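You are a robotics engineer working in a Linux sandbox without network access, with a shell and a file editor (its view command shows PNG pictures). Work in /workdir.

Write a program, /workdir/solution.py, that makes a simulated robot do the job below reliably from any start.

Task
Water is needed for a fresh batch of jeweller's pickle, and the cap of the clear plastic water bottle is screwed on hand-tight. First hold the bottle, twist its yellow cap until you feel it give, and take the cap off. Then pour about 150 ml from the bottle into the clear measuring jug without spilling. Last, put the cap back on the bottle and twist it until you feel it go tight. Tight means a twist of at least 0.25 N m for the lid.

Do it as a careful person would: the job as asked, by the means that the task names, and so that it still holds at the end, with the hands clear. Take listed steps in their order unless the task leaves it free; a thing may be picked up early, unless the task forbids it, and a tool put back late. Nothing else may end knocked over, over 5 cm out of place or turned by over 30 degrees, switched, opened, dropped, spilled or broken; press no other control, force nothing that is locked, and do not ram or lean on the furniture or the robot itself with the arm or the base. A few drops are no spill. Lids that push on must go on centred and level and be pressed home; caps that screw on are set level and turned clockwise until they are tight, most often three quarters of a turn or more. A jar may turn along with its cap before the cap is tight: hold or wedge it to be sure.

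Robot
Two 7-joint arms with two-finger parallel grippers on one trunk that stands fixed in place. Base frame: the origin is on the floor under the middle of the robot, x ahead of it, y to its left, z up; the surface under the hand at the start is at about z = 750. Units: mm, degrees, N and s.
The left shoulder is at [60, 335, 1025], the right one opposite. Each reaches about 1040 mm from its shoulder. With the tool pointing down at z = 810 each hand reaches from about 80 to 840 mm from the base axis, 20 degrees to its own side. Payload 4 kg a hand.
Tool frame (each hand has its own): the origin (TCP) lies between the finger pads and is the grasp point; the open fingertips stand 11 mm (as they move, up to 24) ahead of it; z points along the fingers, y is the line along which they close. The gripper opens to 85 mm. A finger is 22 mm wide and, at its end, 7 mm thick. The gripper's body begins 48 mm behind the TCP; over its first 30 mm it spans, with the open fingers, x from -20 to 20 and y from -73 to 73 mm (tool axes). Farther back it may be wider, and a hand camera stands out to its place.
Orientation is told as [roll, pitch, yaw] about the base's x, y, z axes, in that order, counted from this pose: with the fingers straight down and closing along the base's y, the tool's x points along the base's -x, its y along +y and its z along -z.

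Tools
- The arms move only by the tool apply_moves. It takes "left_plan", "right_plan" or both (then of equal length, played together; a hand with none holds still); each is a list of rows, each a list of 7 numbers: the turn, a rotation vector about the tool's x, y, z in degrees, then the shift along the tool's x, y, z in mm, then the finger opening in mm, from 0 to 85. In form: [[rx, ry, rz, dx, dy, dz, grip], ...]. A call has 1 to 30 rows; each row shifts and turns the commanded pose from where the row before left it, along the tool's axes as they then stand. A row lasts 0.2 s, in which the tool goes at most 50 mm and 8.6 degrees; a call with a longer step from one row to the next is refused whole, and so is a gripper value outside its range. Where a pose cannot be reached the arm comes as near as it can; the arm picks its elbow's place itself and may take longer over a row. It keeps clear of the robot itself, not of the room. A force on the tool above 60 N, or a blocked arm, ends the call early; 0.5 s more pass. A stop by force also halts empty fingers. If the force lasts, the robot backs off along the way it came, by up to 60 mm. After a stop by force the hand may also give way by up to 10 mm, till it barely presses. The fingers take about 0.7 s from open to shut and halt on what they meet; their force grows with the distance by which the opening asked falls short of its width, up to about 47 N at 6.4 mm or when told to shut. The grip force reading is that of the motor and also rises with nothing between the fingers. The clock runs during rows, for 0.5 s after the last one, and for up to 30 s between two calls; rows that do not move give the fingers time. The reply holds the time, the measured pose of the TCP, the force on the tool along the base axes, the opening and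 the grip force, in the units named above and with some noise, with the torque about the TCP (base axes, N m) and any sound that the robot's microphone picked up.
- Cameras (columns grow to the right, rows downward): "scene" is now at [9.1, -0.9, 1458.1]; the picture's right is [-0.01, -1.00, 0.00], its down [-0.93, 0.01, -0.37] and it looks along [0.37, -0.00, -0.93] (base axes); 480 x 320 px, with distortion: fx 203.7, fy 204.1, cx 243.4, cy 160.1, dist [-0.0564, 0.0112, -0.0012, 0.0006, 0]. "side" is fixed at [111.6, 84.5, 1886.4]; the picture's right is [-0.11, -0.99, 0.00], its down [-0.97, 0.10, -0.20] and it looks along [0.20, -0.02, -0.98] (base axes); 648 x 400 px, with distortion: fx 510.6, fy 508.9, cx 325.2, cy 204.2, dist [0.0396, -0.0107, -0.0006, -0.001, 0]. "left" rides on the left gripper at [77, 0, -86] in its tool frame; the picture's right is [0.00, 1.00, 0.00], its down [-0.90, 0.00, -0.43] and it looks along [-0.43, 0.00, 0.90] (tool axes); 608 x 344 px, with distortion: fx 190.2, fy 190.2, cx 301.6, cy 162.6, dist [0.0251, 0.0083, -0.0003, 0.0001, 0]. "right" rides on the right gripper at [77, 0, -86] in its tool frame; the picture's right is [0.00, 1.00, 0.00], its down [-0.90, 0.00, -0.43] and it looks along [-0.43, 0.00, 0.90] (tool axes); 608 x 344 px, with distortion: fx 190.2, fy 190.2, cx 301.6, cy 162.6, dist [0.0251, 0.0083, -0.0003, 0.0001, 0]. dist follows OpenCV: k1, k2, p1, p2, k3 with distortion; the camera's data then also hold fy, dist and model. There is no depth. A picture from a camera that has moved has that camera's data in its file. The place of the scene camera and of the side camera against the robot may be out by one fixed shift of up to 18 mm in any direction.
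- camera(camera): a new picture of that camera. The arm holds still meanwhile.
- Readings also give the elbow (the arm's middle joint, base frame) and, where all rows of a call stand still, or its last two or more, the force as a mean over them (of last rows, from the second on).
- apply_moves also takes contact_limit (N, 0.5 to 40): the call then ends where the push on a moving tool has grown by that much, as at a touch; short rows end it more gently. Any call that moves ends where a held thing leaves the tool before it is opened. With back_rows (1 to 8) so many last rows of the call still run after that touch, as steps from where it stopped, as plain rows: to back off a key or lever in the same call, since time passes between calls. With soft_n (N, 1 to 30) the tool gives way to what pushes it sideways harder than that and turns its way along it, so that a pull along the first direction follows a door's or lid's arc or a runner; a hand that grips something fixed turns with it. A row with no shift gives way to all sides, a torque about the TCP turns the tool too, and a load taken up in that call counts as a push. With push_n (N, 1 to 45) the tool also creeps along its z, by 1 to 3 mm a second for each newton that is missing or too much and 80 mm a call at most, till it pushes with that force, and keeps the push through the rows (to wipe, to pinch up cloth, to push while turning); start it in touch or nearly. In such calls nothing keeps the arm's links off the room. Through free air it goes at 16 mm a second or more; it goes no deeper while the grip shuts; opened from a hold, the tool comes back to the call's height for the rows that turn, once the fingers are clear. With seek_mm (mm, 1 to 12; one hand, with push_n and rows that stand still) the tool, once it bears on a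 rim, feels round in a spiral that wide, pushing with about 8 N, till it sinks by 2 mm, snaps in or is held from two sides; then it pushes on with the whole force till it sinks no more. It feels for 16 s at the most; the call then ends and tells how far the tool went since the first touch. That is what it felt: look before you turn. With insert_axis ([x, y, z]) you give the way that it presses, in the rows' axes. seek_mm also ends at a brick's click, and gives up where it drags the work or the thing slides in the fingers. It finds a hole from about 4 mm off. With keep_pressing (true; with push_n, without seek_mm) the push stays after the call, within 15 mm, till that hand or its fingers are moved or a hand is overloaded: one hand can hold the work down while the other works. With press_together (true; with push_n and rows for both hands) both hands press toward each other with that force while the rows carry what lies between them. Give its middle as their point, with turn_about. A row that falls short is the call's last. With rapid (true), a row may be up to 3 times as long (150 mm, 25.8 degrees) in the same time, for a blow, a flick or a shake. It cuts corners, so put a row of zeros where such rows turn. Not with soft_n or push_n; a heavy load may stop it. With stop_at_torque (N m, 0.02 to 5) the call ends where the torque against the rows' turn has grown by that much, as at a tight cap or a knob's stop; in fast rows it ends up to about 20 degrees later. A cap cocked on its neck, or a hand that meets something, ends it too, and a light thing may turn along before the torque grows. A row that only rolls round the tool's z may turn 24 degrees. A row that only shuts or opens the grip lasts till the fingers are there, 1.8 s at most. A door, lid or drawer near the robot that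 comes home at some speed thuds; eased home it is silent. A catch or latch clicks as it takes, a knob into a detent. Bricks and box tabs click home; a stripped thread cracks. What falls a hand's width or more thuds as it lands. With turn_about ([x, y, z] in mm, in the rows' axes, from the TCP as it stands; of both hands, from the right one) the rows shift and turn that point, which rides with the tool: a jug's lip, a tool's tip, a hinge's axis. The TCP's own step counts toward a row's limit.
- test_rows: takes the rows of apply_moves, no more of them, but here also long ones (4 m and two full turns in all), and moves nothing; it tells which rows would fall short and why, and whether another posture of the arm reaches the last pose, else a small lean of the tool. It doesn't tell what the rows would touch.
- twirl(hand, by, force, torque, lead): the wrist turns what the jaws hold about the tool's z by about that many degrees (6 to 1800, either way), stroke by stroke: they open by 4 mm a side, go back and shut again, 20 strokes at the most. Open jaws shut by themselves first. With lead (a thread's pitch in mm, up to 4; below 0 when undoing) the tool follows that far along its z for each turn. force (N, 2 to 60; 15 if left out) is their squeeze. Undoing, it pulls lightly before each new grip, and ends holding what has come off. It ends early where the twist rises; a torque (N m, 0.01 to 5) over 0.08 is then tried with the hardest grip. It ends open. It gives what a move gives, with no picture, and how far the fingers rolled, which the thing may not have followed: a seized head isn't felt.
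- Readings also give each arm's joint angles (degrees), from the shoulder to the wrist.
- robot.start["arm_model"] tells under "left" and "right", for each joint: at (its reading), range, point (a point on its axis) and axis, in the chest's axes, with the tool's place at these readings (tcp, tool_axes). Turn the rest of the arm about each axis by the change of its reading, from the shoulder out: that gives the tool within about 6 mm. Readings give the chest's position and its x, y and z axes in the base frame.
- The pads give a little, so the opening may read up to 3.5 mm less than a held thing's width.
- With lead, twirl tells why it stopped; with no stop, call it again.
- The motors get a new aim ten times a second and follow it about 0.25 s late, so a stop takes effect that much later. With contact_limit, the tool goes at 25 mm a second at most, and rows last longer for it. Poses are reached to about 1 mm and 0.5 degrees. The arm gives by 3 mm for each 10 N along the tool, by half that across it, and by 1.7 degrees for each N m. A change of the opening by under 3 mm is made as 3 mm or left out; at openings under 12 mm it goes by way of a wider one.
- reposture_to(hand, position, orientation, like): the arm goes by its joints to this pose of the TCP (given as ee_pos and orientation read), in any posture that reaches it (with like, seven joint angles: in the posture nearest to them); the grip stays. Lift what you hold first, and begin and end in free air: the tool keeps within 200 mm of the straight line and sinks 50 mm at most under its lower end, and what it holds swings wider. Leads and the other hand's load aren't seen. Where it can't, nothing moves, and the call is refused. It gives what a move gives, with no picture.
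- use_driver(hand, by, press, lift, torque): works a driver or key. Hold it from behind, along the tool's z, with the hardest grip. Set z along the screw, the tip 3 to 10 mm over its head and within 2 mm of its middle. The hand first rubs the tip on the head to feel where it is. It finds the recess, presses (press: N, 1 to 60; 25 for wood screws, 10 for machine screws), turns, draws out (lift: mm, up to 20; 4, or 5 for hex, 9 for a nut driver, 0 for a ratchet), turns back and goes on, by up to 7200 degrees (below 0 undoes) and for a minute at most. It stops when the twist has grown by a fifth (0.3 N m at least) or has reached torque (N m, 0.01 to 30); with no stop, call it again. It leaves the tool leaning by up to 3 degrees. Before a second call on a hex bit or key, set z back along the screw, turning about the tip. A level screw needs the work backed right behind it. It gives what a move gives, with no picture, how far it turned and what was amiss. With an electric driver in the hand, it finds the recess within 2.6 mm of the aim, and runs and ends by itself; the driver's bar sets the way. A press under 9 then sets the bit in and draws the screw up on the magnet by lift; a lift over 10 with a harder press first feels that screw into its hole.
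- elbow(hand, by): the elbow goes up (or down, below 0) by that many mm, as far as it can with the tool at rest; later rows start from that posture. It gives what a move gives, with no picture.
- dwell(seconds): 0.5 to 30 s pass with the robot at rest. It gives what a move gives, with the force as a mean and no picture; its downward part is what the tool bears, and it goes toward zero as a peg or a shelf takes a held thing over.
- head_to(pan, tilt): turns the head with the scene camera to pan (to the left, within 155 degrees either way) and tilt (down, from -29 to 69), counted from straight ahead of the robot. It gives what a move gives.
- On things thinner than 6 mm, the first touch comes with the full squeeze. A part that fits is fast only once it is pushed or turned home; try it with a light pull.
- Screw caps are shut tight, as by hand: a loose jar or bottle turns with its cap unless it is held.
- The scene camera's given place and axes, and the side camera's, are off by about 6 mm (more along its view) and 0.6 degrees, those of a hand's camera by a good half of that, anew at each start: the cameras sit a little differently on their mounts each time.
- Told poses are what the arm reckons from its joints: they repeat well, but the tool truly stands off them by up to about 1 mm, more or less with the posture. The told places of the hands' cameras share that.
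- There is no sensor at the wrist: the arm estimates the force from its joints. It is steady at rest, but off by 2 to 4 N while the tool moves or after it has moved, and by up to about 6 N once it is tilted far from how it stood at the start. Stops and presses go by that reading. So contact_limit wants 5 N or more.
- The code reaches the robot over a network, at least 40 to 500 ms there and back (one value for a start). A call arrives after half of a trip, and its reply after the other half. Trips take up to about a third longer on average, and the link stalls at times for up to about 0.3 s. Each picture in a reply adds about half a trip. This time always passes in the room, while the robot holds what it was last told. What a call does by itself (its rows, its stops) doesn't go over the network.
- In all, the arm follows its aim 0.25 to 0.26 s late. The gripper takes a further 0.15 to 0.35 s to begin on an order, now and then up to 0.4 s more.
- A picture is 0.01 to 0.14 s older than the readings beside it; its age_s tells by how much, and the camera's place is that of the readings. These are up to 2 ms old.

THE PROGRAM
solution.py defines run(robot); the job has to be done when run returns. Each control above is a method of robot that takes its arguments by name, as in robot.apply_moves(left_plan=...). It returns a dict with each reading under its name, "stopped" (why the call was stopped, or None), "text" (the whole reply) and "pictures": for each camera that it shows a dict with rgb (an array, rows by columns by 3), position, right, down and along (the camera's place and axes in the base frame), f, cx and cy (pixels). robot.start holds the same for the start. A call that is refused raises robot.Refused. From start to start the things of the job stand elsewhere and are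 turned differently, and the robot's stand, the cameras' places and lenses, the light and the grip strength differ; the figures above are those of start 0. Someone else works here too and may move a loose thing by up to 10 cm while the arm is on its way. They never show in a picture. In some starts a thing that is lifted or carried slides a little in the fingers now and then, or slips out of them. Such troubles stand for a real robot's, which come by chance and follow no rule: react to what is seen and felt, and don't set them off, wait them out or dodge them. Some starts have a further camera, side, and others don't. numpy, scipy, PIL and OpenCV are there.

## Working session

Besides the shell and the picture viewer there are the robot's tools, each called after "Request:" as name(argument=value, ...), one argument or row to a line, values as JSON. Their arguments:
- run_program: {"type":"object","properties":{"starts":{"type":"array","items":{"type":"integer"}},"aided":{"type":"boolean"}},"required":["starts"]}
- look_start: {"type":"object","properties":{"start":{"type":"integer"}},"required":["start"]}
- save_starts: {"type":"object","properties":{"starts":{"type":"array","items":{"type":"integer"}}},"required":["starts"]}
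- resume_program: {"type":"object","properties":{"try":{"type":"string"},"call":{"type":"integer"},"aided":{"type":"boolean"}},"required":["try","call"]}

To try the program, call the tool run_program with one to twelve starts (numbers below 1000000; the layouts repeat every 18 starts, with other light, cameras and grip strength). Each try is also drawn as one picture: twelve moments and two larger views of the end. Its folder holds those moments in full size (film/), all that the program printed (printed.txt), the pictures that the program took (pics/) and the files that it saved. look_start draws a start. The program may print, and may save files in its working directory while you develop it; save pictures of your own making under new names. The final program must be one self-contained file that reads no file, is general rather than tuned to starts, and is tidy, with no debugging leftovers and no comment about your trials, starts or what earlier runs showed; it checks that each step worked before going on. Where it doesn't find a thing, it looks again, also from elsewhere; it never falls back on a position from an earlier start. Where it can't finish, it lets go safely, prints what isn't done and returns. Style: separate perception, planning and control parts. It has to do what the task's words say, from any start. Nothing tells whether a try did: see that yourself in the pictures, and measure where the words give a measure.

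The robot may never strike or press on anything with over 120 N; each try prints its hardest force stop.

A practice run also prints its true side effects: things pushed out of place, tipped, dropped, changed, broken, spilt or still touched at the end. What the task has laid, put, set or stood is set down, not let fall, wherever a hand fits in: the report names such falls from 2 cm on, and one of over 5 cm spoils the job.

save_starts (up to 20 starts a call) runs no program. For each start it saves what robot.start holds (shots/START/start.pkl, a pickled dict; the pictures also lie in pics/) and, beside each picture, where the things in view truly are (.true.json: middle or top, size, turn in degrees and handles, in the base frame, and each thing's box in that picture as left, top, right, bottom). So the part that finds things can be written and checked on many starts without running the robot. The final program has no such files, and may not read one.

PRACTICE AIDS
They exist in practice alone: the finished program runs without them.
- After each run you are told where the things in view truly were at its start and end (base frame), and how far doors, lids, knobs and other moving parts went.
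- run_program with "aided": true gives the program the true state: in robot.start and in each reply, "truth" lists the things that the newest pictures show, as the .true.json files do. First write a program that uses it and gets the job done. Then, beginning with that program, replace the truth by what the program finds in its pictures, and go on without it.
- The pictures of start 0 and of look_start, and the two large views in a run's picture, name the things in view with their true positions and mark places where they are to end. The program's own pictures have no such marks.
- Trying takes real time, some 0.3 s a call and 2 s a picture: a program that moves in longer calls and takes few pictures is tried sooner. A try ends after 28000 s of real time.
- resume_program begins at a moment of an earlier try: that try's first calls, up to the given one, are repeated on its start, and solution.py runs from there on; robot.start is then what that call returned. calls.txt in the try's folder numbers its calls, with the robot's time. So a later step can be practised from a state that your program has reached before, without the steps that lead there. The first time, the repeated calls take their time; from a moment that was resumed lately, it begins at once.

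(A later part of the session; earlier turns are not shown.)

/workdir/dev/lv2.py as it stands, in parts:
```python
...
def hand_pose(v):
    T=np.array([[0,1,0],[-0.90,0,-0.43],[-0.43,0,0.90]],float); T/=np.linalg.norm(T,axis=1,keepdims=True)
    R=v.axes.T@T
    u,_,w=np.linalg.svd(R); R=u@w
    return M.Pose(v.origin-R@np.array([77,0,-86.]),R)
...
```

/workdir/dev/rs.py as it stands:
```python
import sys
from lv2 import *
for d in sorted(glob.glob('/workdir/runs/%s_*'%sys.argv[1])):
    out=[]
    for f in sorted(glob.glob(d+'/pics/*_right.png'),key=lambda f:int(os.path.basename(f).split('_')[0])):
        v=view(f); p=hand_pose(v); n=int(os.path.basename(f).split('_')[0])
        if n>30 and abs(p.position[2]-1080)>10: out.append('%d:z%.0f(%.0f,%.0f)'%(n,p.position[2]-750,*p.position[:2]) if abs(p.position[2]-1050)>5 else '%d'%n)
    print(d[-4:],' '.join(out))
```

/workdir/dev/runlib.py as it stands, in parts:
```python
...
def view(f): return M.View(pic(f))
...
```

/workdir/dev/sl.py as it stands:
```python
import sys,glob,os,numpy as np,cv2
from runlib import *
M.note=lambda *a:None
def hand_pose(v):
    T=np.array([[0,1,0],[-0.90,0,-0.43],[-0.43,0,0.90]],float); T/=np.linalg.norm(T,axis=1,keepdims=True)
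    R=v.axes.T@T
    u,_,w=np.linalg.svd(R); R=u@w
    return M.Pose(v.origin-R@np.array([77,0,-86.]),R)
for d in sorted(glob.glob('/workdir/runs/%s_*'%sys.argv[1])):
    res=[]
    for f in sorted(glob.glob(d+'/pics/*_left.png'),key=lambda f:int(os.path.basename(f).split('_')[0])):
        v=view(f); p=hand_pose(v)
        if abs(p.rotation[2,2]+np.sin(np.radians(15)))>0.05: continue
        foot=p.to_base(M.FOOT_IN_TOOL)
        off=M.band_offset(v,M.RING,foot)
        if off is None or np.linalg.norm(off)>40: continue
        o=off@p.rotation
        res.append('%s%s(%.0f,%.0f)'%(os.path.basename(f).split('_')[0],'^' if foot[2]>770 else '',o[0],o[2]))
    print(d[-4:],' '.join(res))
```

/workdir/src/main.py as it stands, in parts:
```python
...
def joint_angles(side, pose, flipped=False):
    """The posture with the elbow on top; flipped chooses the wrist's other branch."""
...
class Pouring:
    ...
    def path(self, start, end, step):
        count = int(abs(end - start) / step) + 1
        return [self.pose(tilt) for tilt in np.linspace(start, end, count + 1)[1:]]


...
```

Request:
run_program(
  starts=[1046,1047,1048,1058,1059,1061,1062,1063,1069,1071,1073,1075],
)

```text
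start 1046: the program ran to its end; ended at 318 s after 134 calls; force stops 0; side effects: none; picture: runs/023_start1046/film.png
truly, at the start (base frame, mm): water bottle middle [286.0, -17.0, 856.0], turned 169.0 degrees; measuring jug middle [307.0, -328.0, 822.0], turned 169.0 degrees; lid middle [286.0, -17.0, 960.0], turned 169.0 degrees; bench lamp middle [610.0, -526.0, 985.0], turned 90.0 degrees; brush pot middle [510.0, -430.0, 792.0], turned 90.0 degrees; lilac case lid middle [522.0, 104.0, 822.0], turned to -0.0 degrees (shut 0.0, open 105.0); steel heat shield middle [539.0, -45.0, 785.0], turned 90.0 degrees; lamp button middle [564.0, -566.0, 776.0], slid to -0.0 (shut 0.0, open 3.0); lilac case middle [521.0, 104.0, 784.0], turned 90.0 degrees; third hand swivel middle [640.0, -71.0, 818.0], turned to 0.0 degrees (shut -80.0, open 80.0); flux brush middle [484.0, -289.0, 753.0], turned 94.0 degrees; torch igniter button middle [665.0, 275.0, 897.0], slid to -0.0 (shut 0.0, open 5.0); flux dish middle [570.0, -300.0, 760.0], turned 90.0 degrees; third hand arm middle [660.0, -101.0, 818.0], turned to 0.0 degrees (shut -25.0, open 50.0); third hand jaw middle [670.0, -139.0, 826.0], turned to -0.0 degrees (shut 0.0, open 10.0); torch gas knob middle [665.0, 300.0, 875.0], turned to 0.0 degrees (shut 0.0, open 120.0)
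truly, at the end (base frame, mm): water bottle middle [287.0, -18.0, 856.0], turned 167.0 degrees; measuring jug middle [307.0, -328.0, 822.0], turned 169.0 degrees; lid middle [287.0, -18.0, 960.0], turned -96.0 degrees; bench lamp middle [610.0, -526.0, 985.0], turned 90.0 degrees; brush pot middle [510.0, -430.0, 792.0], turned 90.0 degrees; lilac case lid middle [522.0, 104.0, 822.0], turned to -0.0 degrees (shut 0.0, open 105.0); lamp button middle [564.0, -566.0, 776.0], slid to -0.0 (shut 0.0, open 3.0); lilac case middle [521.0, 104.0, 784.0], turned 90.0 degrees; butane can middle [480.0, 322.0, 833.0], turned 90.0 degrees; steel heat shield middle [539.0, -45.0, 785.0], turned 90.0 degrees; flux brush middle [484.0, -289.0, 753.0], turned 94.0 degrees; bench lamp plug middle [550.0, -868.0, 900.0], turned -180.0 degrees
truly, parts that move: lilac case lid turns from 0 (shut) to 105 (open) degrees: -0 at the start, -0 to -0 on the way, -0 at the end; lamp button slides from 0 (shut) to 3 (open) mm: -0 at the start, -0 to -0 on the way, -0 at the end; third hand swivel turns from -80 (shut) to 80 (open) degrees: 0 at the start, 0 to 0 on the way, 0 at the end; torch igniter button slides from 0 (shut) to 5 (open) mm: -0 at the start, -0 to -0 on the way, -0 at the end; third hand arm turns from -25 (shut) to 50 (open) degrees: 0 at the start, 0 to 0 on the way, 0 at the end; third hand jaw turns from 0 (shut) to 10 (open) degrees: -0 at the start, -0 to -0 on the way, -0 at the end; torch gas knob turns from 0 (shut) to 120 (open) degrees: 0 at the start, 0 to 0 on the way, 0 at the end
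Poured about 148 ml.
The cap went tight after 277 degrees.

start 1047: the program ran to its end; ended at 378 s after 168 calls; force stops 0; side effects: none; picture: runs/023_start1047/film.png
truly, at the start (base frame, mm): water bottle middle [274.0, 76.0, 856.0], turned -170.0 degrees; measuring jug middle [306.0, -196.0, 822.0], turned -98.0 degrees; lid middle [274.0, 76.0, 960.0], turned -170.0 degrees; lilac case lid middle [572.0, 153.0, 822.0], turned to -0.0 degrees (shut 0.0, open 105.0)
truly, at the end (base frame, mm): water bottle middle [270.0, 58.0, 856.0], turned -178.0 degrees; measuring jug middle [306.0, -196.0, 822.0], turned -98.0 degrees; lid middle [270.0, 58.0, 960.0], turned -32.0 degrees; brush pot middle [560.0, -380.0, 792.0], turned 90.0 degrees; bench lamp middle [660.0, -476.0, 985.0], turned 90.0 degrees; lilac case lid middle [572.0, 153.0, 822.0], turned to -0.0 degrees (shut 0.0, open 105.0); flux brush middle [534.0, -239.0, 753.0], turned 94.0 degrees; butane can middle [530.0, 353.0, 833.0], turned 90.0 degrees
truly, parts that move: lilac case lid turns from 0 (shut) to 105 (open) degrees: -0 at the start, -0 to -0 on the way, -0 at the end; third hand swivel turns from -80 (shut) to 80 (open) degrees: 0 at the start, 0 to 0 on the way, 0 at the end; third hand arm turns from -25 (shut) to 50 (open) degrees: 0 at the start, 0 to 0 on the way, 0 at the end; third hand jaw turns from 0 (shut) to 10 (open) degrees: -0 at the start, -0 to -0 on the way, -0 at the end; lamp button slides from 0 (shut) to 3 (open) mm: -0 at the start, -0 to -0 on the way, -0 at the end
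Poured about 152 ml.
The cap went tight after 277 degrees.

start 1048: the program ran to its end; ended at 449 s after 175 calls; force stops 0; side effects: none; picture: runs/023_start1048/film.png
truly, at the start (base frame, mm): water bottle middle [215.0, 186.0, 856.0], turned -17.0 degrees; measuring jug middle [248.0, -26.0, 822.0], turned 99.0 degrees; lid middle [215.0, 186.0, 960.0], turned -17.0 degrees; lilac case lid middle [522.0, 154.0, 822.0], turned to -0.0 degrees (shut 0.0, open 105.0); steel heat shield middle [538.0, 5.0, 785.0], turned 90.0 degrees; lilac case middle [521.0, 154.0, 784.0], turned 90.0 degrees; third hand swivel middle [640.0, -21.0, 818.0], turned to 0.0 degrees (shut -80.0, open 80.0); quench bowl middle [555.0, -125.0, 773.0], turned 90.0 degrees; butane can middle [413.0, 450.0, 833.0], turned 90.0 degrees; third hand arm middle [660.0, -51.0, 818.0], turned to 0.0 degrees (shut -25.0, open 50.0); third hand jaw middle [670.0, -89.0, 826.0], turned to -0.0 degrees (shut 0.0, open 10.0); third hand stand middle [640.0, -21.0, 781.0], turned 90.0 degrees; flux brush middle [484.0, -239.0, 753.0], turned 94.0 degrees
truly, at the end (base frame, mm): water bottle middle [216.0, 183.0, 856.0], turned -32.0 degrees; measuring jug middle [248.0, -26.0, 822.0], turned 99.0 degrees; lid middle [216.0, 183.0, 960.0], turned 97.0 degrees; butane can middle [413.0, 450.0, 833.0], turned 90.0 degrees; flux brush middle [484.0, -239.0, 753.0], turned 94.0 degrees; brush pot middle [510.0, -380.0, 792.0], turned 90.0 degrees; quench bowl middle [555.0, -125.0, 773.0], turned 90.0 degrees; flux dish middle [570.0, -250.0, 760.0], turned 90.0 degrees; lilac case lid middle [522.0, 154.0, 822.0], turned to -0.0 degrees (shut 0.0, open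 105.0)
truly, parts that move: lilac case lid turns from 0 (shut) to 105 (open) degrees: -0 at the start, -0 to -0 on the way, -0 at the end; third hand swivel turns from -80 (shut) to 80 (open) degrees: 0 at the start, 0 to 0 on the way, 0 at the end; third hand arm turns from -25 (shut) to 50 (open) degrees: 0 at the start, 0 to 0 on the way, 0 at the end; third hand jaw turns from 0 (shut) to 10 (open) degrees: -0 at the start, -0 to -0 on the way, -0 at the end; torch igniter button slides from 0 (shut) to 5 (open) mm: -0 at the start, -0 to -0 on the way, -0 at the end; torch gas knob turns from 0 (shut) to 120 (open) degrees: 0 at the start, 0 to 0 on the way, 0 at the end
Poured about 154 ml.
The cap went tight after 277 degrees.

start 1058: the program ran to its end; ended at 414 s after 178 calls; force stops 0; side effects: none; picture: runs/023_start1058/film.png
truly, at the start (base frame, mm): water bottle middle [421.0, 310.0, 856.0], turned 97.0 degrees; measuring jug middle [362.0, -18.0, 822.0], turned 41.0 degrees; lid middle [421.0, 310.0, 960.0], turned 97.0 degrees; lilac case lid middle [572.0, 53.0, 822.0], turned to -0.0 degrees (shut 0.0, open 105.0); lilac case middle [572.0, 53.0, 784.0], turned 90.0 degrees; steel heat shield middle [589.0, -95.0, 785.0], turned 90.0 degrees; torch igniter button middle [715.0, 225.0, 897.0], slid to -0.0 (shut 0.0, open 5.0); torch gas knob middle [715.0, 250.0, 875.0], turned to 0.0 degrees (shut 0.0, open 120.0); third hand swivel middle [690.0, -121.0, 818.0], turned to 0.0 degrees (shut -80.0, open 80.0); butane can middle [530.0, 388.0, 833.0], turned 90.0 degrees
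truly, at the end (base frame, mm): water bottle middle [420.0, 310.0, 856.0], turned 103.0 degrees; measuring jug middle [362.0, -18.0, 822.0], turned 41.0 degrees; lid middle [420.0, 310.0, 960.0], turned -146.0 degrees; butane can middle [530.0, 388.0, 833.0], turned 90.0 degrees; torch igniter button middle [715.0, 225.0, 897.0], slid to -0.0 (shut 0.0, open 5.0); torch gas knob middle [715.0, 250.0, 875.0], turned to 0.0 degrees (shut 0.0, open 120.0); ring cone middle [550.0, 488.0, 789.0], turned 90.0 degrees; lilac case lid middle [572.0, 53.0, 822.0], turned to -0.0 degrees (shut 0.0, open 105.0); butane blowtorch middle [715.0, 209.0, 821.0], turned 90.0 degrees; flux brush middle [534.0, -339.0, 753.0], turned 94.0 degrees; steel heat shield middle [589.0, -95.0, 785.0], turned 90.0 degrees; quench bowl middle [605.0, -225.0, 773.0], turned 90.0 degrees; lilac case middle [572.0, 53.0, 784.0], turned 90.0 degrees; vice jaw middle [624.0, 590.0, 803.0], slid to 0.0 (shut 0.0, open 38.0); wide silver ring middle [740.0, 330.0, 760.0], turned 90.0 degrees; flux dish middle [620.0, -350.0, 760.0], turned 90.0 degrees
truly, parts that move: lilac case lid turns from 0 (shut) to 105 (open) degrees: -0 at the start, -0 to -0 on the way, -0 at the end; torch igniter button slides from 0 (shut) to 5 (open) mm: -0 at the start, -0 to -0 on the way, -0 at the end; torch gas knob turns from 0 (shut) to 120 (open) degrees: 0 at the start, 0 to 0 on the way, 0 at the end; third hand swivel turns from -80 (shut) to 80 (open) degrees: 0 at the start, 0 to 0 on the way, 0 at the end; vice jaw slides from 0 (shut) to 38 (open) mm: 0 at the start, 0 to 0 on the way, 0 at the end; third hand arm turns from -25 (shut) to 50 (open) degrees: 0 at the start, 0 to 0 on the way, 0 at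 the end; third hand jaw turns from 0 (shut) to 10 (open) degrees: -0 at the start, -0 to -0 on the way, -0 at the end
Poured about 161 ml.
The cap went tight after 277 degrees.

start 1059: the program ran to its end; ended at 42 s after 17 calls; force stops 0; side effects: none; picture: runs/023_start1059/film.png
truly, at the start (base frame, mm): water bottle middle [212.0, 148.0, 856.0], turned -155.0 degrees; measuring jug middle [271.0, -121.0, 822.0], turned -69.0 degrees; lid middle [212.0, 148.0, 960.0], turned -155.0 degrees; lilac case lid middle [522.0, 104.0, 822.0], turned to -0.0 degrees (shut 0.0, open 105.0); steel heat shield middle [539.0, -45.0, 785.0], turned 90.0 degrees; butane can middle [430.0, 400.0, 833.0], turned 90.0 degrees; lilac case middle [521.0, 104.0, 784.0], turned 90.0 degrees; third hand swivel middle [640.0, -71.0, 818.0], turned to 0.0 degrees (shut -80.0, open 80.0); quench bowl middle [555.0, -175.0, 773.0], turned 90.0 degrees; third hand arm middle [660.0, -101.0, 818.0], turned to 0.0 degrees (shut -25.0, open 50.0); torch igniter button middle [665.0, 275.0, 897.0], slid to -0.0 (shut 0.0, open 5.0); third hand jaw middle [670.0, -139.0, 826.0], turned to -0.0 degrees (shut 0.0, open 10.0); torch gas knob middle [665.0, 300.0, 875.0], turned to 0.0 degrees (shut 0.0, open 120.0); third hand stand middle [640.0, -71.0, 781.0], turned 90.0 degrees; flux brush middle [484.0, -289.0, 753.0], turned 94.0 degrees
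truly, at the end (base frame, mm): water bottle middle [212.0, 148.0, 856.0], turned -155.0 degrees; measuring jug middle [271.0, -121.0, 822.0], turned -69.0 degrees; flux brush middle [484.0, -289.0, 753.0], turned 94.0 degrees; brush pot middle [510.0, -430.0, 792.0], turned 90.0 degrees; butane blowtorch middle [665.0, 260.0, 821.0], turned 90.0 degrees; lilac case lid middle [522.0, 104.0, 822.0], turned to -0.0 degrees (shut 0.0, open 105.0); flux dish middle [570.0, -300.0, 760.0], turned 90.0 degrees; quench bowl middle [555.0, -175.0, 773.0], turned 90.0 degrees
truly, parts that move: lilac case lid turns from 0 (shut) to 105 (open) degrees: -0 at the start, -0 to -0 on the way, -0 at the end; third hand swivel turns from -80 (shut) to 80 (open) degrees: 0 at the start, 0 to 0 on the way, 0 at the end; third hand arm turns from -25 (shut) to 50 (open) degrees: 0 at the start, 0 to 0 on the way, 0 at the end; torch igniter button slides from 0 (shut) to 5 (open) mm: -0 at the start, -0 to -0 on the way, -0 at the end; third hand jaw turns from 0 (shut) to 10 (open) degrees: -0 at the start, -0 to -0 on the way, -0 at the end; torch gas knob turns from 0 (shut) to 120 (open) degrees: 0 at the start, 0 to 0 on the way, 0 at the end
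Not done: taking the cap off, pouring and capping (the robot refused reposture_to: it found no way there; nothing moved)

start 1061: the program ran to its end; ended at 437 s after 184 calls; force stops 0; side effects: none; picture: runs/023_start1061/film.png
truly, at the start (base frame, mm): water bottle middle [392.0, 223.0, 856.0], turned -104.0 degrees; measuring jug middle [376.0, -318.0, 822.0], turned -94.0 degrees; lid middle [392.0, 223.0, 960.0], turned -104.0 degrees; butane can middle [404.0, 400.0, 833.0], turned 90.0 degrees; torch igniter button middle [665.0, 275.0, 897.0], slid to -0.0 (shut 0.0, open 5.0); torch gas knob middle [665.0, 300.0, 875.0], turned to 0.0 degrees (shut 0.0, open 120.0); lilac case lid middle [522.0, 104.0, 822.0], turned to -0.0 degrees (shut 0.0, open 105.0); steel heat shield middle [539.0, -45.0, 785.0], turned 90.0 degrees
truly, at the end (base frame, mm): water bottle middle [373.0, 190.0, 856.0], turned -120.0 degrees; measuring jug middle [376.0, -318.0, 822.0], turned -94.0 degrees; lid middle [374.0, 190.0, 977.0], turned 96.0 degrees; bench lamp middle [610.0, -526.0, 985.0], turned 90.0 degrees; brush pot middle [510.0, -430.0, 792.0], turned 90.0 degrees; butane can middle [404.0, 400.0, 833.0], turned 90.0 degrees; lamp button middle [564.0, -566.0, 776.0], slid to -0.0 (shut 0.0, open 3.0); torch igniter button middle [665.0, 275.0, 897.0], slid to -0.0 (shut 0.0, open 5.0); flux brush middle [484.0, -289.0, 753.0], turned 94.0 degrees; lilac case lid middle [522.0, 104.0, 822.0], turned to -0.0 degrees (shut 0.0, open 105.0); torch gas knob middle [665.0, 300.0, 875.0], turned to 0.0 degrees (shut 0.0, open 120.0); flux dish middle [570.0, -300.0, 760.0], turned 90.0 degrees; ring cone middle [424.0,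 500.0, 789.0], turned 90.0 degrees; lilac case middle [521.0, 104.0, 784.0], turned 90.0 degrees; bench lamp plug middle [550.0, -868.0, 900.0], turned -180.0 degrees; butane blowtorch middle [665.0, 260.0, 821.0], turned 90.0 degrees
truly, parts that move: torch igniter button slides from 0 (shut) to 5 (open) mm: -0 at the start, -0 to -0 on the way, -0 at the end; torch gas knob turns from 0 (shut) to 120 (open) degrees: 0 at the start, 0 to 0 on the way, 0 at the end; lilac case lid turns from 0 (shut) to 105 (open) degrees: -0 at the start, -0 to -0 on the way, -0 at the end; third hand jaw turns from 0 (shut) to 10 (open) degrees: -0 at the start, -0 to -0 on the way, -0 at the end; third hand arm turns from -25 (shut) to 50 (open) degrees: 0 at the start, 0 to 0 on the way, 0 at the end; third hand swivel turns from -80 (shut) to 80 (open) degrees: 0 at the start, 0 to 0 on the way, 0 at the end; lamp button slides from 0 (shut) to 3 (open) mm: -0 at the start, -0 to -0 on the way, -0 at the end
Poured about 148 ml.
Not done: screwing the cap on (the cap is no longer on the neck)

start 1062: the program ran to its end; ended at 420 s after 170 calls; force stops 0; side effects: none; picture: runs/023_start1062/film.png
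truly, at the start (base frame, mm): water bottle middle [392.0, 246.0, 856.0], turned 14.0 degrees; measuring jug middle [388.0, -236.0, 822.0], turned -81.0 degrees; lid middle [392.0, 246.0, 960.0], turned 14.0 degrees; lilac case lid middle [672.0, 53.0, 822.0], turned to -0.0 degrees (shut 0.0, open 105.0); steel heat shield middle [689.0, -95.0, 785.0], turned 90.0 degrees
truly, at the end (base frame, mm): water bottle middle [392.0, 246.0, 856.0], turned 13.0 degrees; measuring jug middle [388.0, -236.0, 822.0], turned -81.0 degrees; lid middle [392.0, 246.0, 960.0], turned 138.0 degrees; butane can middle [677.0, 350.0, 833.0], turned 90.0 degrees; lilac case lid middle [672.0, 53.0, 822.0], turned to -0.0 degrees (shut 0.0, open 105.0); brush pot middle [660.0, -480.0, 792.0], turned 90.0 degrees; flux brush middle [634.0, -339.0, 753.0], turned 94.0 degrees; lilac case middle [672.0, 53.0, 784.0], turned 90.0 degrees
truly, parts that move: lilac case lid turns from 0 (shut) to 105 (open) degrees: -0 at the start, -0 to -0 on the way, -0 at the end; torch igniter button slides from 0 (shut) to 5 (open) mm: -0 at the start, -0 to -0 on the way, -0 at the end; torch gas knob turns from 0 (shut) to 120 (open) degrees: 0 at the start, 0 to 0 on the way, 0 at the end; third hand swivel turns from -80 (shut) to 80 (open) degrees: 0 at the start, 0 to 0 on the way, 0 at the end; third hand arm turns from -25 (shut) to 50 (open) degrees: 0 at the start, 0 to 0 on the way, 0 at the end; third hand jaw turns from 0 (shut) to 10 (open) degrees: -0 at the start, -0 to -0 on the way, -0 at the end
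Poured about 156 ml.
The cap went tight after 266 degrees.

start 1063: the program ran to its end; ended at 521 s after 198 calls; force stops 0; side effects: none; picture: runs/023_start1063/film.png
truly, at the start (base frame, mm): water bottle middle [216.0, 108.0, 856.0], turned 80.0 degrees; measuring jug middle [335.0, -232.0, 822.0], turned -130.0 degrees; lid middle [216.0, 108.0, 960.0], turned 80.0 degrees; butane can middle [422.0, 350.0, 833.0], turned 90.0 degrees; torch igniter button middle [665.0, 225.0, 897.0], slid to -0.0 (shut 0.0, open 5.0); torch gas knob middle [665.0, 250.0, 875.0], turned to 0.0 degrees (shut 0.0, open 120.0); lilac case lid middle [522.0, 54.0, 822.0], turned to -0.0 degrees (shut 0.0, open 105.0); steel heat shield middle [539.0, -95.0, 785.0], turned 90.0 degrees; butane blowtorch middle [665.0, 210.0, 821.0], turned 90.0 degrees; lilac case middle [521.0, 54.0, 784.0], turned 90.0 degrees; third hand swivel middle [640.0, -121.0, 818.0], turned to 0.0 degrees (shut -80.0, open 80.0); ring cone middle [442.0, 450.0, 789.0], turned 90.0 degrees; third hand arm middle [660.0, -151.0, 818.0], turned to 0.0 degrees (shut -25.0, open 50.0); quench bowl middle [555.0, -225.0, 773.0], turned 90.0 degrees
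truly, at the end (base frame, mm): water bottle middle [217.0, 108.0, 856.0], turned 68.0 degrees; measuring jug middle [335.0, -232.0, 822.0], turned -130.0 degrees; lid middle [217.0, 108.0, 960.0], turned -161.0 degrees; brush pot middle [510.0, -480.0, 792.0], turned 90.0 degrees; flux brush middle [485.0, -339.0, 753.0], turned 94.0 degrees; lilac case lid middle [522.0, 54.0, 822.0], turned to -0.0 degrees (shut 0.0, open 105.0); bench lamp middle [610.0, -576.0, 985.0], turned 90.0 degrees; butane can middle [422.0, 350.0, 833.0], turned 90.0 degrees; flux dish middle [570.0, -350.0, 760.0], turned 90.0 degrees; lilac case middle [521.0, 54.0, 784.0], turned 90.0 degrees; quench bowl middle [555.0, -225.0, 773.0], turned 90.0 degrees; lamp button middle [564.0, -616.0, 776.0], slid to -0.0 (shut 0.0, open 3.0); steel heat shield middle [539.0, -95.0, 785.0], turned 90.0 degrees
truly, parts that move: torch igniter button slides from 0 (shut) to 5 (open) mm: -0 at the start, -0 to -0 on the way, -0 at the end; torch gas knob turns from 0 (shut) to 120 (open) degrees: 0 at the start, 0 to 0 on the way, 0 at the end; lilac case lid turns from 0 (shut) to 105 (open) degrees: -0 at the start, -0 to -0 on the way, -0 at the end; third hand swivel turns from -80 (shut) to 80 (open) degrees: 0 at the start, 0 to 0 on the way, 0 at the end; third hand arm turns from -25 (shut) to 50 (open) degrees: 0 at the start, 0 to 0 on the way, 0 at the end; third hand jaw turns from 0 (shut) to 10 (open) degrees: -0 at the start, -0 to -0 on the way, -0 at the end; lamp button slides from 0 (shut) to 3 (open) mm: -0 at the start, -0 to -0 on the way, -0 at the end
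Poured about 150 ml.
The cap went tight after 276 degrees.

start 1069: the program ran to its end; ended at 445 s after 198 calls; force stops 0; side effects: none; picture: runs/023_start1069/film.png
truly, at the start (base frame, mm): water bottle middle [292.0, 209.0, 856.0], turned -15.0 degrees; measuring jug middle [263.0, -270.0, 822.0], turned -116.0 degrees; lid middle [292.0, 209.0, 960.0], turned -15.0 degrees; butane can middle [480.0, 354.0, 833.0], turned 90.0 degrees; torch igniter button middle [665.0, 325.0, 897.0], slid to -0.0 (shut 0.0, open 5.0); torch gas knob middle [665.0, 350.0, 875.0], turned to 0.0 degrees (shut 0.0, open 120.0); ring cone middle [500.0, 454.0, 789.0], turned 90.0 degrees; steel heat shield middle [539.0, 5.0, 785.0], turned 90.0 degrees; lilac case lid middle [522.0, 153.0, 822.0], turned to -0.0 degrees (shut 0.0, open 105.0); butane blowtorch middle [665.0, 309.0, 821.0], turned 90.0 degrees; vice jaw middle [574.0, 690.0, 803.0], slid to 0.0 (shut 0.0, open 38.0); third hand swivel middle [640.0, -21.0, 818.0], turned to 0.0 degrees (shut -80.0, open 80.0); quench bowl middle [555.0, -125.0, 773.0], turned 90.0 degrees; third hand arm middle [660.0, -51.0, 818.0], turned to 0.0 degrees (shut -25.0, open 50.0); silver ingot middle [690.0, 480.0, 760.0], turned 170.0 degrees; wide silver ring middle [690.0, 430.0, 760.0], turned 90.0 degrees
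truly, at the end (base frame, mm): water bottle middle [293.0, 209.0, 856.0], turned -17.0 degrees; measuring jug middle [263.0, -270.0, 822.0], turned -116.0 degrees; lid middle [293.0, 209.0, 960.0], turned 132.0 degrees; butane can middle [480.0, 354.0, 833.0], turned 90.0 degrees; lilac case lid middle [522.0, 153.0, 822.0], turned to -0.0 degrees (shut 0.0, open 105.0); lilac case middle [522.0, 153.0, 784.0], turned 90.0 degrees; bench lamp middle [610.0, -476.0, 985.0], turned 90.0 degrees; brush pot middle [510.0, -380.0, 792.0], turned 90.0 degrees; steel heat shield middle [539.0, 5.0, 785.0], turned 90.0 degrees; torch igniter button middle [665.0, 325.0, 897.0], slid to -0.0 (shut 0.0, open 5.0); ring cone middle [500.0, 454.0, 789.0], turned 90.0 degrees; torch gas knob middle [665.0, 350.0, 875.0], turned to 0.0 degrees (shut 0.0, open 120.0); flux brush middle [484.0, -239.0, 753.0], turned 94.0 degrees
truly, parts that move: torch igniter button slides from 0 (shut) to 5 (open) mm: -0 at the start, -0 to -0 on the way, -0 at the end; torch gas knob turns from 0 (shut) to 120 (open) degrees: 0 at the start, 0 to 0 on the way, 0 at the end; lilac case lid turns from 0 (shut) to 105 (open) degrees: -0 at the start, -0 to -0 on the way, -0 at the end; vice jaw slides from 0 (shut) to 38 (open) mm: 0 at the start, 0 to 0 on the way, 0 at the end; third hand swivel turns from -80 (shut) to 80 (open) degrees: 0 at the start, 0 to 0 on the way, 0 at the end; third hand arm turns from -25 (shut) to 50 (open) degrees: 0 at the start, 0 to 0 on the way, 0 at the end; vice crank turns from 0 (shut) to 3420 (open) degrees: 0 at the start, 0 to 0 on the way, 0 at the end; lamp button slides from 0 (shut) to 3 (open) mm: -0 at the start, -0 to -0 on the way, -0 at the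 end
Poured about 153 ml.
The cap went tight after 276 degrees.

start 1071: the program ran to its end; ended at 435 s after 197 calls; force stops 0; side effects: none; picture: runs/023_start1071/film.png
truly, at the start (base frame, mm): water bottle middle [384.0, 240.0, 856.0], turned 34.0 degrees; measuring jug middle [263.0, -344.0, 822.0], turned 20.0 degrees; lid middle [384.0, 240.0, 960.0], turned 34.0 degrees; butane can middle [405.0, 400.0, 833.0], turned 90.0 degrees; steel heat shield middle [539.0, -45.0, 785.0], turned 90.0 degrees; torch igniter button middle [665.0, 275.0, 897.0], slid to -0.0 (shut 0.0, open 5.0); lilac case lid middle [522.0, 103.0, 822.0], turned to -0.0 degrees (shut 0.0, open 105.0); torch gas knob middle [665.0, 300.0, 875.0], turned to 0.0 degrees (shut 0.0, open 120.0); third hand swivel middle [640.0, -71.0, 818.0], turned to 0.0 degrees (shut -80.0, open 80.0); quench bowl middle [555.0, -175.0, 773.0], turned 90.0 degrees; third hand arm middle [660.0, -101.0, 818.0], turned to 0.0 degrees (shut -25.0, open 50.0); lilac case middle [522.0, 103.0, 784.0], turned 90.0 degrees; third hand jaw middle [670.0, -139.0, 826.0], turned to -0.0 degrees (shut 0.0, open 10.0); flux brush middle [484.0, -289.0, 753.0], turned 94.0 degrees
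truly, at the end (base frame, mm): water bottle middle [385.0, 239.0, 856.0], turned 27.0 degrees; measuring jug middle [263.0, -344.0, 822.0], turned 20.0 degrees; lid middle [385.0, 239.0, 960.0], turned -155.0 degrees; butane can middle [405.0, 400.0, 833.0], turned 90.0 degrees; lilac case lid middle [522.0, 103.0, 822.0], turned to -0.0 degrees (shut 0.0, open 105.0); lilac case middle [522.0, 103.0, 784.0], turned 90.0 degrees; butane blowtorch middle [665.0, 259.0, 821.0], turned 90.0 degrees; bench lamp middle [610.0, -526.0, 985.0], turned 90.0 degrees; brush pot middle [510.0, -430.0, 792.0], turned 90.0 degrees; ring cone middle [425.0, 500.0, 789.0], turned 90.0 degrees; steel heat shield middle [539.0, -45.0, 785.0], turned 90.0 degrees; lamp button middle [564.0, -566.0, 776.0], slid to -0.0 (shut 0.0, open 3.0)
truly, parts that move: torch igniter button slides from 0 (shut) to 5 (open) mm: -0 at the start, -0 to -0 on the way, -0 at the end; lilac case lid turns from 0 (shut) to 105 (open) degrees: -0 at the start, -0 to -0 on the way, -0 at the end; torch gas knob turns from 0 (shut) to 120 (open) degrees: 0 at the start, 0 to 0 on the way, 0 at the end; third hand swivel turns from -80 (shut) to 80 (open) degrees: 0 at the start, 0 to 0 on the way, 0 at the end; third hand arm turns from -25 (shut) to 50 (open) degrees: 0 at the start, 0 to 0 on the way, 0 at the end; third hand jaw turns from 0 (shut) to 10 (open) degrees: -0 at the start, -0 to -0 on the way, -0 at the end; lamp button slides from 0 (shut) to 3 (open) mm: -0 at the start, -0 to -0 on the way, -0 at the end
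Poured about 143 ml.
The cap went tight after 273 degrees.

start 1073: the program ran to its end; ended at 385 s after 144 calls; force stops 0; side effects: none; picture: runs/023_start1073/film.png
truly, at the start (base frame, mm): water bottle middle [433.0, 112.0, 856.0], turned 22.0 degrees; measuring jug middle [353.0, -286.0, 822.0], turned 151.0 degrees; lid middle [433.0, 112.0, 960.0], turned 22.0 degrees; lilac case lid middle [572.0, 103.0, 822.0], turned to -0.0 degrees (shut 0.0, open 105.0); steel heat shield middle [589.0, -45.0, 785.0], turned 90.0 degrees; quench bowl middle [605.0, -175.0, 773.0], turned 90.0 degrees; torch igniter button middle [715.0, 275.0, 897.0], slid to -0.0 (shut 0.0, open 5.0); third hand swivel middle [690.0, -71.0, 818.0], turned to 0.0 degrees (shut -80.0, open 80.0); butane can middle [456.0, 400.0, 833.0], turned 90.0 degrees; lilac case middle [572.0, 103.0, 784.0], turned 90.0 degrees; flux brush middle [534.0, -289.0, 753.0], turned 94.0 degrees; third hand arm middle [710.0, -101.0, 818.0], turned to 0.0 degrees (shut -25.0, open 50.0); third hand jaw middle [720.0, -139.0, 826.0], turned to -0.0 degrees (shut 0.0, open 10.0); torch gas knob middle [715.0, 300.0, 875.0], turned to 0.0 degrees (shut 0.0, open 120.0); flux dish middle [620.0, -300.0, 760.0], turned 90.0 degrees; third hand stand middle [690.0, -72.0, 781.0], turned 90.0 degrees
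truly, at the end (base frame, mm): water bottle middle [401.0, 114.0, 856.0], turned 23.0 degrees; measuring jug middle [353.0, -286.0, 822.0], turned 151.0 degrees; lid middle [401.0, 114.0, 960.0], turned 156.0 degrees; bench lamp middle [660.0, -526.0, 985.0], turned 90.0 degrees; brush pot middle [560.0, -430.0, 792.0], turned 90.0 degrees; butane can middle [456.0, 400.0, 833.0], turned 90.0 degrees; lilac case lid middle [572.0, 103.0, 822.0], turned to -0.0 degrees (shut 0.0, open 105.0); flux brush middle [534.0, -289.0, 753.0], turned 94.0 degrees; lilac case middle [572.0, 103.0, 784.0], turned 90.0 degrees
truly, parts that move: lilac case lid turns from 0 (shut) to 105 (open) degrees: -0 at the start, -0 to -0 on the way, -0 at the end; torch igniter button slides from 0 (shut) to 5 (open) mm: -0 at the start, -0 to -0 on the way, -0 at the end; third hand swivel turns from -80 (shut) to 80 (open) degrees: 0 at the start, 0 to 0 on the way, 0 at the end; third hand arm turns from -25 (shut) to 50 (open) degrees: 0 at the start, 0 to 0 on the way, 0 at the end; third hand jaw turns from 0 (shut) to 10 (open) degrees: -0 at the start, -0 to -0 on the way, -0 at the end; torch gas knob turns from 0 (shut) to 120 (open) degrees: 0 at the start, 0 to 0 on the way, 0 at the end; lamp button slides from 0 (shut) to 3 (open) mm: -0 at the start, -0 to -0 on the way, -0 at the end
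Poured about 150 ml.
The cap went tight after 273 degrees.

start 1075: the program ran to its end; ended at 311 s after 135 calls; force stops 0; side effects: none; picture: runs/023_start1075/film.png
truly, at the start (base frame, mm): water bottle middle [398.0, 84.0, 856.0], turned -70.0 degrees; measuring jug middle [385.0, -107.0, 822.0], turned -52.0 degrees; lid middle [398.0, 84.0, 960.0], turned -70.0 degrees; steel heat shield middle [589.0, -95.0, 785.0], turned 90.0 degrees; lilac case lid middle [572.0, 53.0, 822.0], turned to -0.0 degrees (shut 0.0, open 105.0); third hand swivel middle [690.0, -121.0, 818.0], turned to 0.0 degrees (shut -80.0, open 80.0); quench bowl middle [605.0, -225.0, 773.0], turned 90.0 degrees; third hand arm middle [710.0, -151.0, 818.0], turned to 0.0 degrees (shut -25.0, open 50.0); third hand jaw middle [720.0, -189.0, 826.0], turned to -0.0 degrees (shut 0.0, open 10.0); lilac case middle [572.0, 53.0, 784.0], turned 90.0 degrees; flux brush middle [534.0, -339.0, 753.0], turned 94.0 degrees; third hand stand middle [690.0, -122.0, 781.0], turned 90.0 degrees; flux dish middle [620.0, -350.0, 760.0], turned 90.0 degrees; torch igniter button middle [715.0, 225.0, 897.0], slid to -0.0 (shut 0.0, open 5.0)
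truly, at the end (base frame, mm): water bottle middle [398.0, 83.0, 856.0], turned -72.0 degrees; measuring jug middle [385.0, -107.0, 822.0], turned -52.0 degrees; lid middle [398.0, 83.0, 960.0], turned 41.0 degrees; flux brush middle [534.0, -339.0, 753.0], turned 94.0 degrees; lilac case lid middle [572.0, 53.0, 822.0], turned to -0.0 degrees (shut 0.0, open 105.0); quench bowl middle [605.0, -225.0, 773.0], turned 90.0 degrees; brush pot middle [560.0, -480.0, 792.0], turned 90.0 degrees; torch igniter button middle [715.0, 225.0, 897.0], slid to -0.0 (shut 0.0, open 5.0); flux dish middle [620.0, -350.0, 760.0], turned 90.0 degrees; steel heat shield middle [589.0, -95.0, 785.0], turned 90.0 degrees; butane can middle [620.0, 350.0, 833.0], turned 90.0 degrees; torch gas knob middle [715.0, 250.0, 875.0], turned to 0.0 degrees (shut 0.0, open 120.0); lilac case middle [572.0, 53.0, 784.0], turned 90.0 degrees; third hand jaw middle [720.0, -189.0, 826.0], turned to -0.0 degrees (shut 0.0, open 10.0); third hand swivel middle [690.0, -121.0, 818.0], turned to 0.0 degrees (shut -80.0, open 80.0); third hand arm middle [710.0, -151.0, 818.0], turned to 0.0 degrees (shut -25.0, open 50.0)
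truly, parts that move: lilac case lid turns from 0 (shut) to 105 (open) degrees: -0 at the start, -0 to -0 on the way, -0 at the end; third hand swivel turns from -80 (shut) to 80 (open) degrees: 0 at the start, 0 to 0 on the way, 0 at the end; third hand arm turns from -25 (shut) to 50 (open) degrees: 0 at the start, 0 to 0 on the way, 0 at the end; third hand jaw turns from 0 (shut) to 10 (open) degrees: -0 at the start, -0 to -0 on the way, -0 at the end; torch igniter button slides from 0 (shut) to 5 (open) mm: -0 at the start, -0 to -0 on the way, -0 at the end; torch gas knob turns from 0 (shut) to 120 (open) degrees: 0 at the start, 0 to 0 on the way, 0 at the end
Poured about 144 ml.
The cap went tight after 276 degrees.
```

```bash
cd /workdir/runs; echo 1059; cat 023_start1059/calls.txt | tr '\n' ';'; echo; ls 023_start1059/pics | grep png | tr '\n' ' '; echo; echo 1061; awk 'NR>135{printf "%s:%s:%s ", $1,$2,substr($4,1,3)}' 023_start1061/calls.txt; echo; cd ../dev; python3 rs.py 023 | grep -E "1061|1063|1069|1071|1048|1058"; python3 sl.py 023 | grep 1061; python3 - <<'EOF'
from lv2 import *
for f in sorted(glob.glob('/workdir/runs/023_start1059/pics/*_left.png')+glob.glob('/workdir/runs/023_start1059/pics/*_right.png')):
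    p=hand_pose(view(f)); s=os.path.basename(f)[:-4].split('_')[1]; print(os.path.basename(f),p.position.round(),M.joint_angles(s,p).round())
EOF
```

```text
1059
1 1.2 s head_to;2 1.3 s camera;3 11.4 s reposture_to;4 11.4 s camera;5 14.1 s reposture_to;6 14.1 s camera;7 14.2 s camera;8 26.6 s reposture_to;9 26.6 s camera;10 34.0 s reposture_to;11 34.0 s camera;12 35.8 s apply_moves;13 39.7 s reposture_to;14 40.9 s apply_moves;15 41.7 s reposture_to;
000_left.png 000_right.png 000_scene.png 000_side.png 002_scene.png 005_right.png 007_right.png 008_scene.png 011_left.png 014_left.png 
1061
136:277.6:app 137:278.9:app 138:280.4:app 139:280.5:cam 140:285.0:rep 141:285.0:cam 142:292.6:rep 143:292.6:cam 144:300.0:rep 145:300.1:cam 146:307.4:rep 147:307.4:cam 148:318.6:rep 149:322.4:app 150:327.4:app 151:328.7:app 152:329.9:app 153:333.2:app 154:337.0:rep 155:337.1:cam 156:344.8:rep 157:344.8:cam 158:352.5:rep 159:352.5:cam 160:359.9:rep 161:359.9:cam 162:370.6:rep 163:374.3:app 164:379.3:app 165:381.2:app 166:382.5:app 167:382.5:cam 168:386.9:app 169:390.1:app 170:390.1:cam 171:391.1:app 172:394.1:app 173:395.4:app 174:412.2:app 175:419.1:app 176:421.2:app 177:423.0:app 178:424.1:app 179:425.3:app 180:426.6:app 181:427.4:app 182:431.3:rep 183:432.7:app 184:436.9:app 
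1048 36 39 63:z231(215,185) 158 160 163 165 172:z23(358,125) 175:z247(214,183)
1058 51 54 77:z230(361,209) 156 158 161:z246(362,204)
1061 48 51 74:z230(372,192) 166 169 171 173 183 185 187 190 197:z24(368,45) 200:z246(373,191)
1063 51 54 77:z231(295,107) 170 173 175 177 184:z23(367,-22) 188:z246(297,111)
1069 49 52 74:z231(363,128) 167 170 172 174 181:z23(373,-31) 185:z246(362,121)
1071 49 52 74:z230(344,221) 172 175 177 179 186:z23(356,59) 190:z247(348,205)
1061 041(-4,34) 085(-0,4) 090^(-0,5) 095^(-0,5) 107^(-3,2) 114(-7,-5) 119(-0,2) 124(-1,5) 126(-1,5) 131^(-1,6) 136^(-1,5) 147^(-1,5) 154(-7,5) 158(-0,1) 164(-1,5)
000_left.png [ 357.  290. 1173.] [  8.  -2.   0.  85.   0.  97. 172.]
000_right.png [ 374.  -45. 1106.] [ 42.  15.   0.  78.  -0.  87. 138.]
005_right.png [ 265. -106. 1080.] [ 48.  -1.   0. 101.   0.  79.   0.]
007_right.png [ 280. -301. 1080.] [  8. -12.   0. 111.   0.  81.  -8.]
011_left.png [ 222.  157. 1051.] [ 47.  -9.   0. 114.   0.  75.  65.]
014_left.png [ 222.  156. 1051.] [ 48.  -9.   0. 114.   0.  75. -65.]
```

View /workdir/runs/023_start1059/film.png

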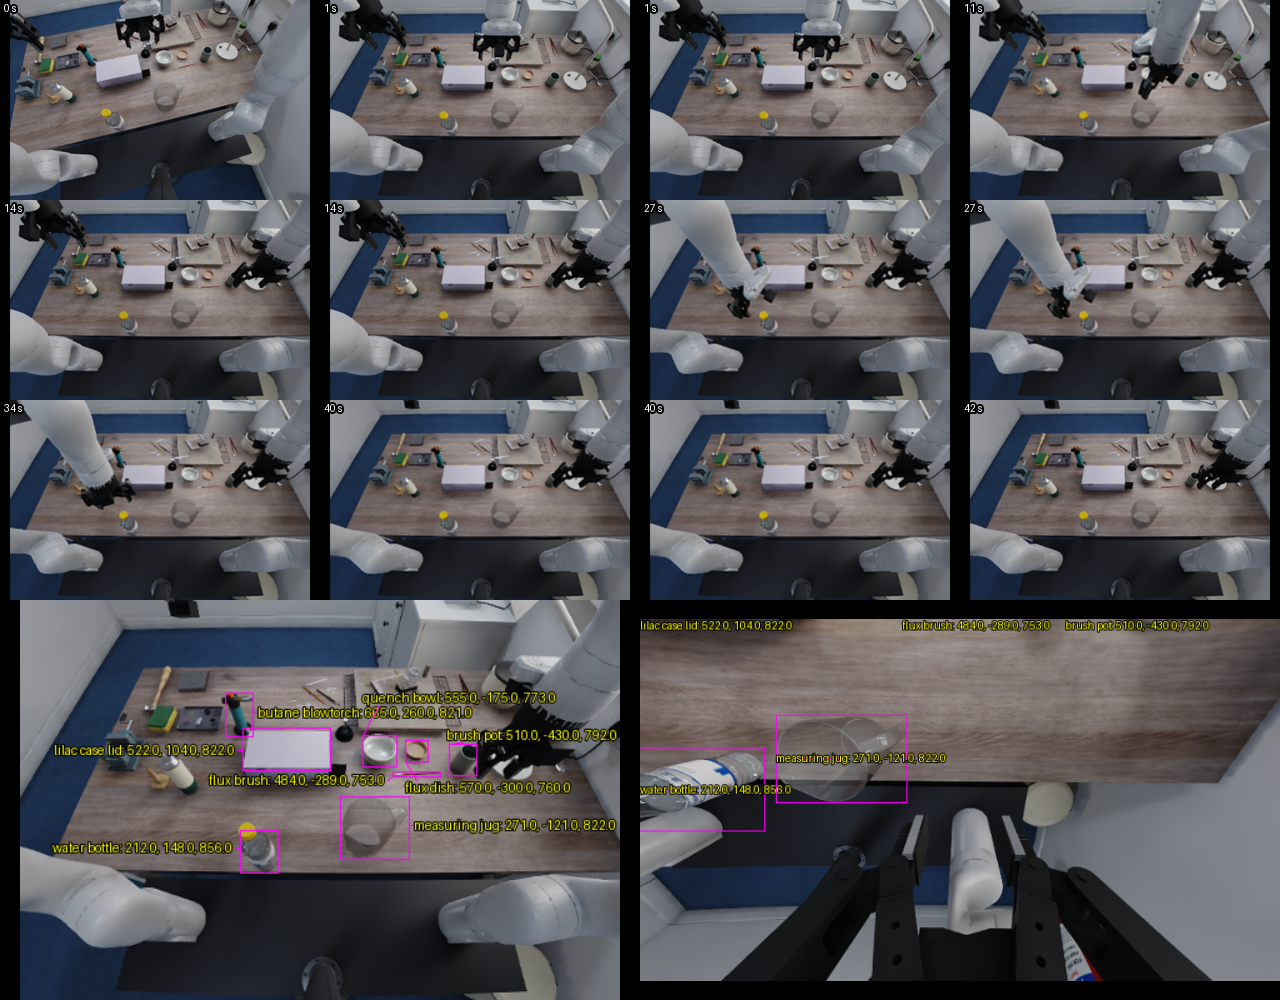

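```bash
cd /workdir; wc -l src/main.py; ls runs | tail -30; ls dev
```

```text
1507 src/main.py
020_start1039
020_start1040
020_start1041
020_start1042
020_start1043
021_start1044
021_start1045
021_start1049
021_start1050
021_start1051
021_start1052
021_start1053
021_start1054
021_start1055
021_start1056
021_start1057
021_start1060
022_start1055
023_start1046
023_start1047
023_start1048
023_start1058
023_start1059
023_start1061
023_start1062
023_start1063
023_start1069
023_start1071
023_start1073
023_start1075
build.sh
common.py
comp.pkl
comp.py
comp2.py
comp3.py
e1.py
e2.py
e3.py
e4.py
ed.py
explib.py
final.sh
final_019.py
final_020.py
final_021.py
final_023.py
jugdet.py
jugfit.py
kin.py
lev.py
lv.pkl
lv2.py
lv3.py
lv4.py
lv5.py
lv_prof.pkl
m0.png
m1.png
m2.png
main_018.py
main_before_flip.py
maps.py
mock.py
mont.py
pourkin.py
prof.py
rest.py
resume_jug.py
resume_recap.py
rs.py
runlib.py
sl.py
slip.py
srs.py
sum.sh
t1.py
t10.py
t11.py
t12.py
t13.py
t14.py
t15.py
t16.py
t2.py
t3.py
t4.py
t5.py
t6.py
t7.py
t8.py
t9.py
wood.py
```

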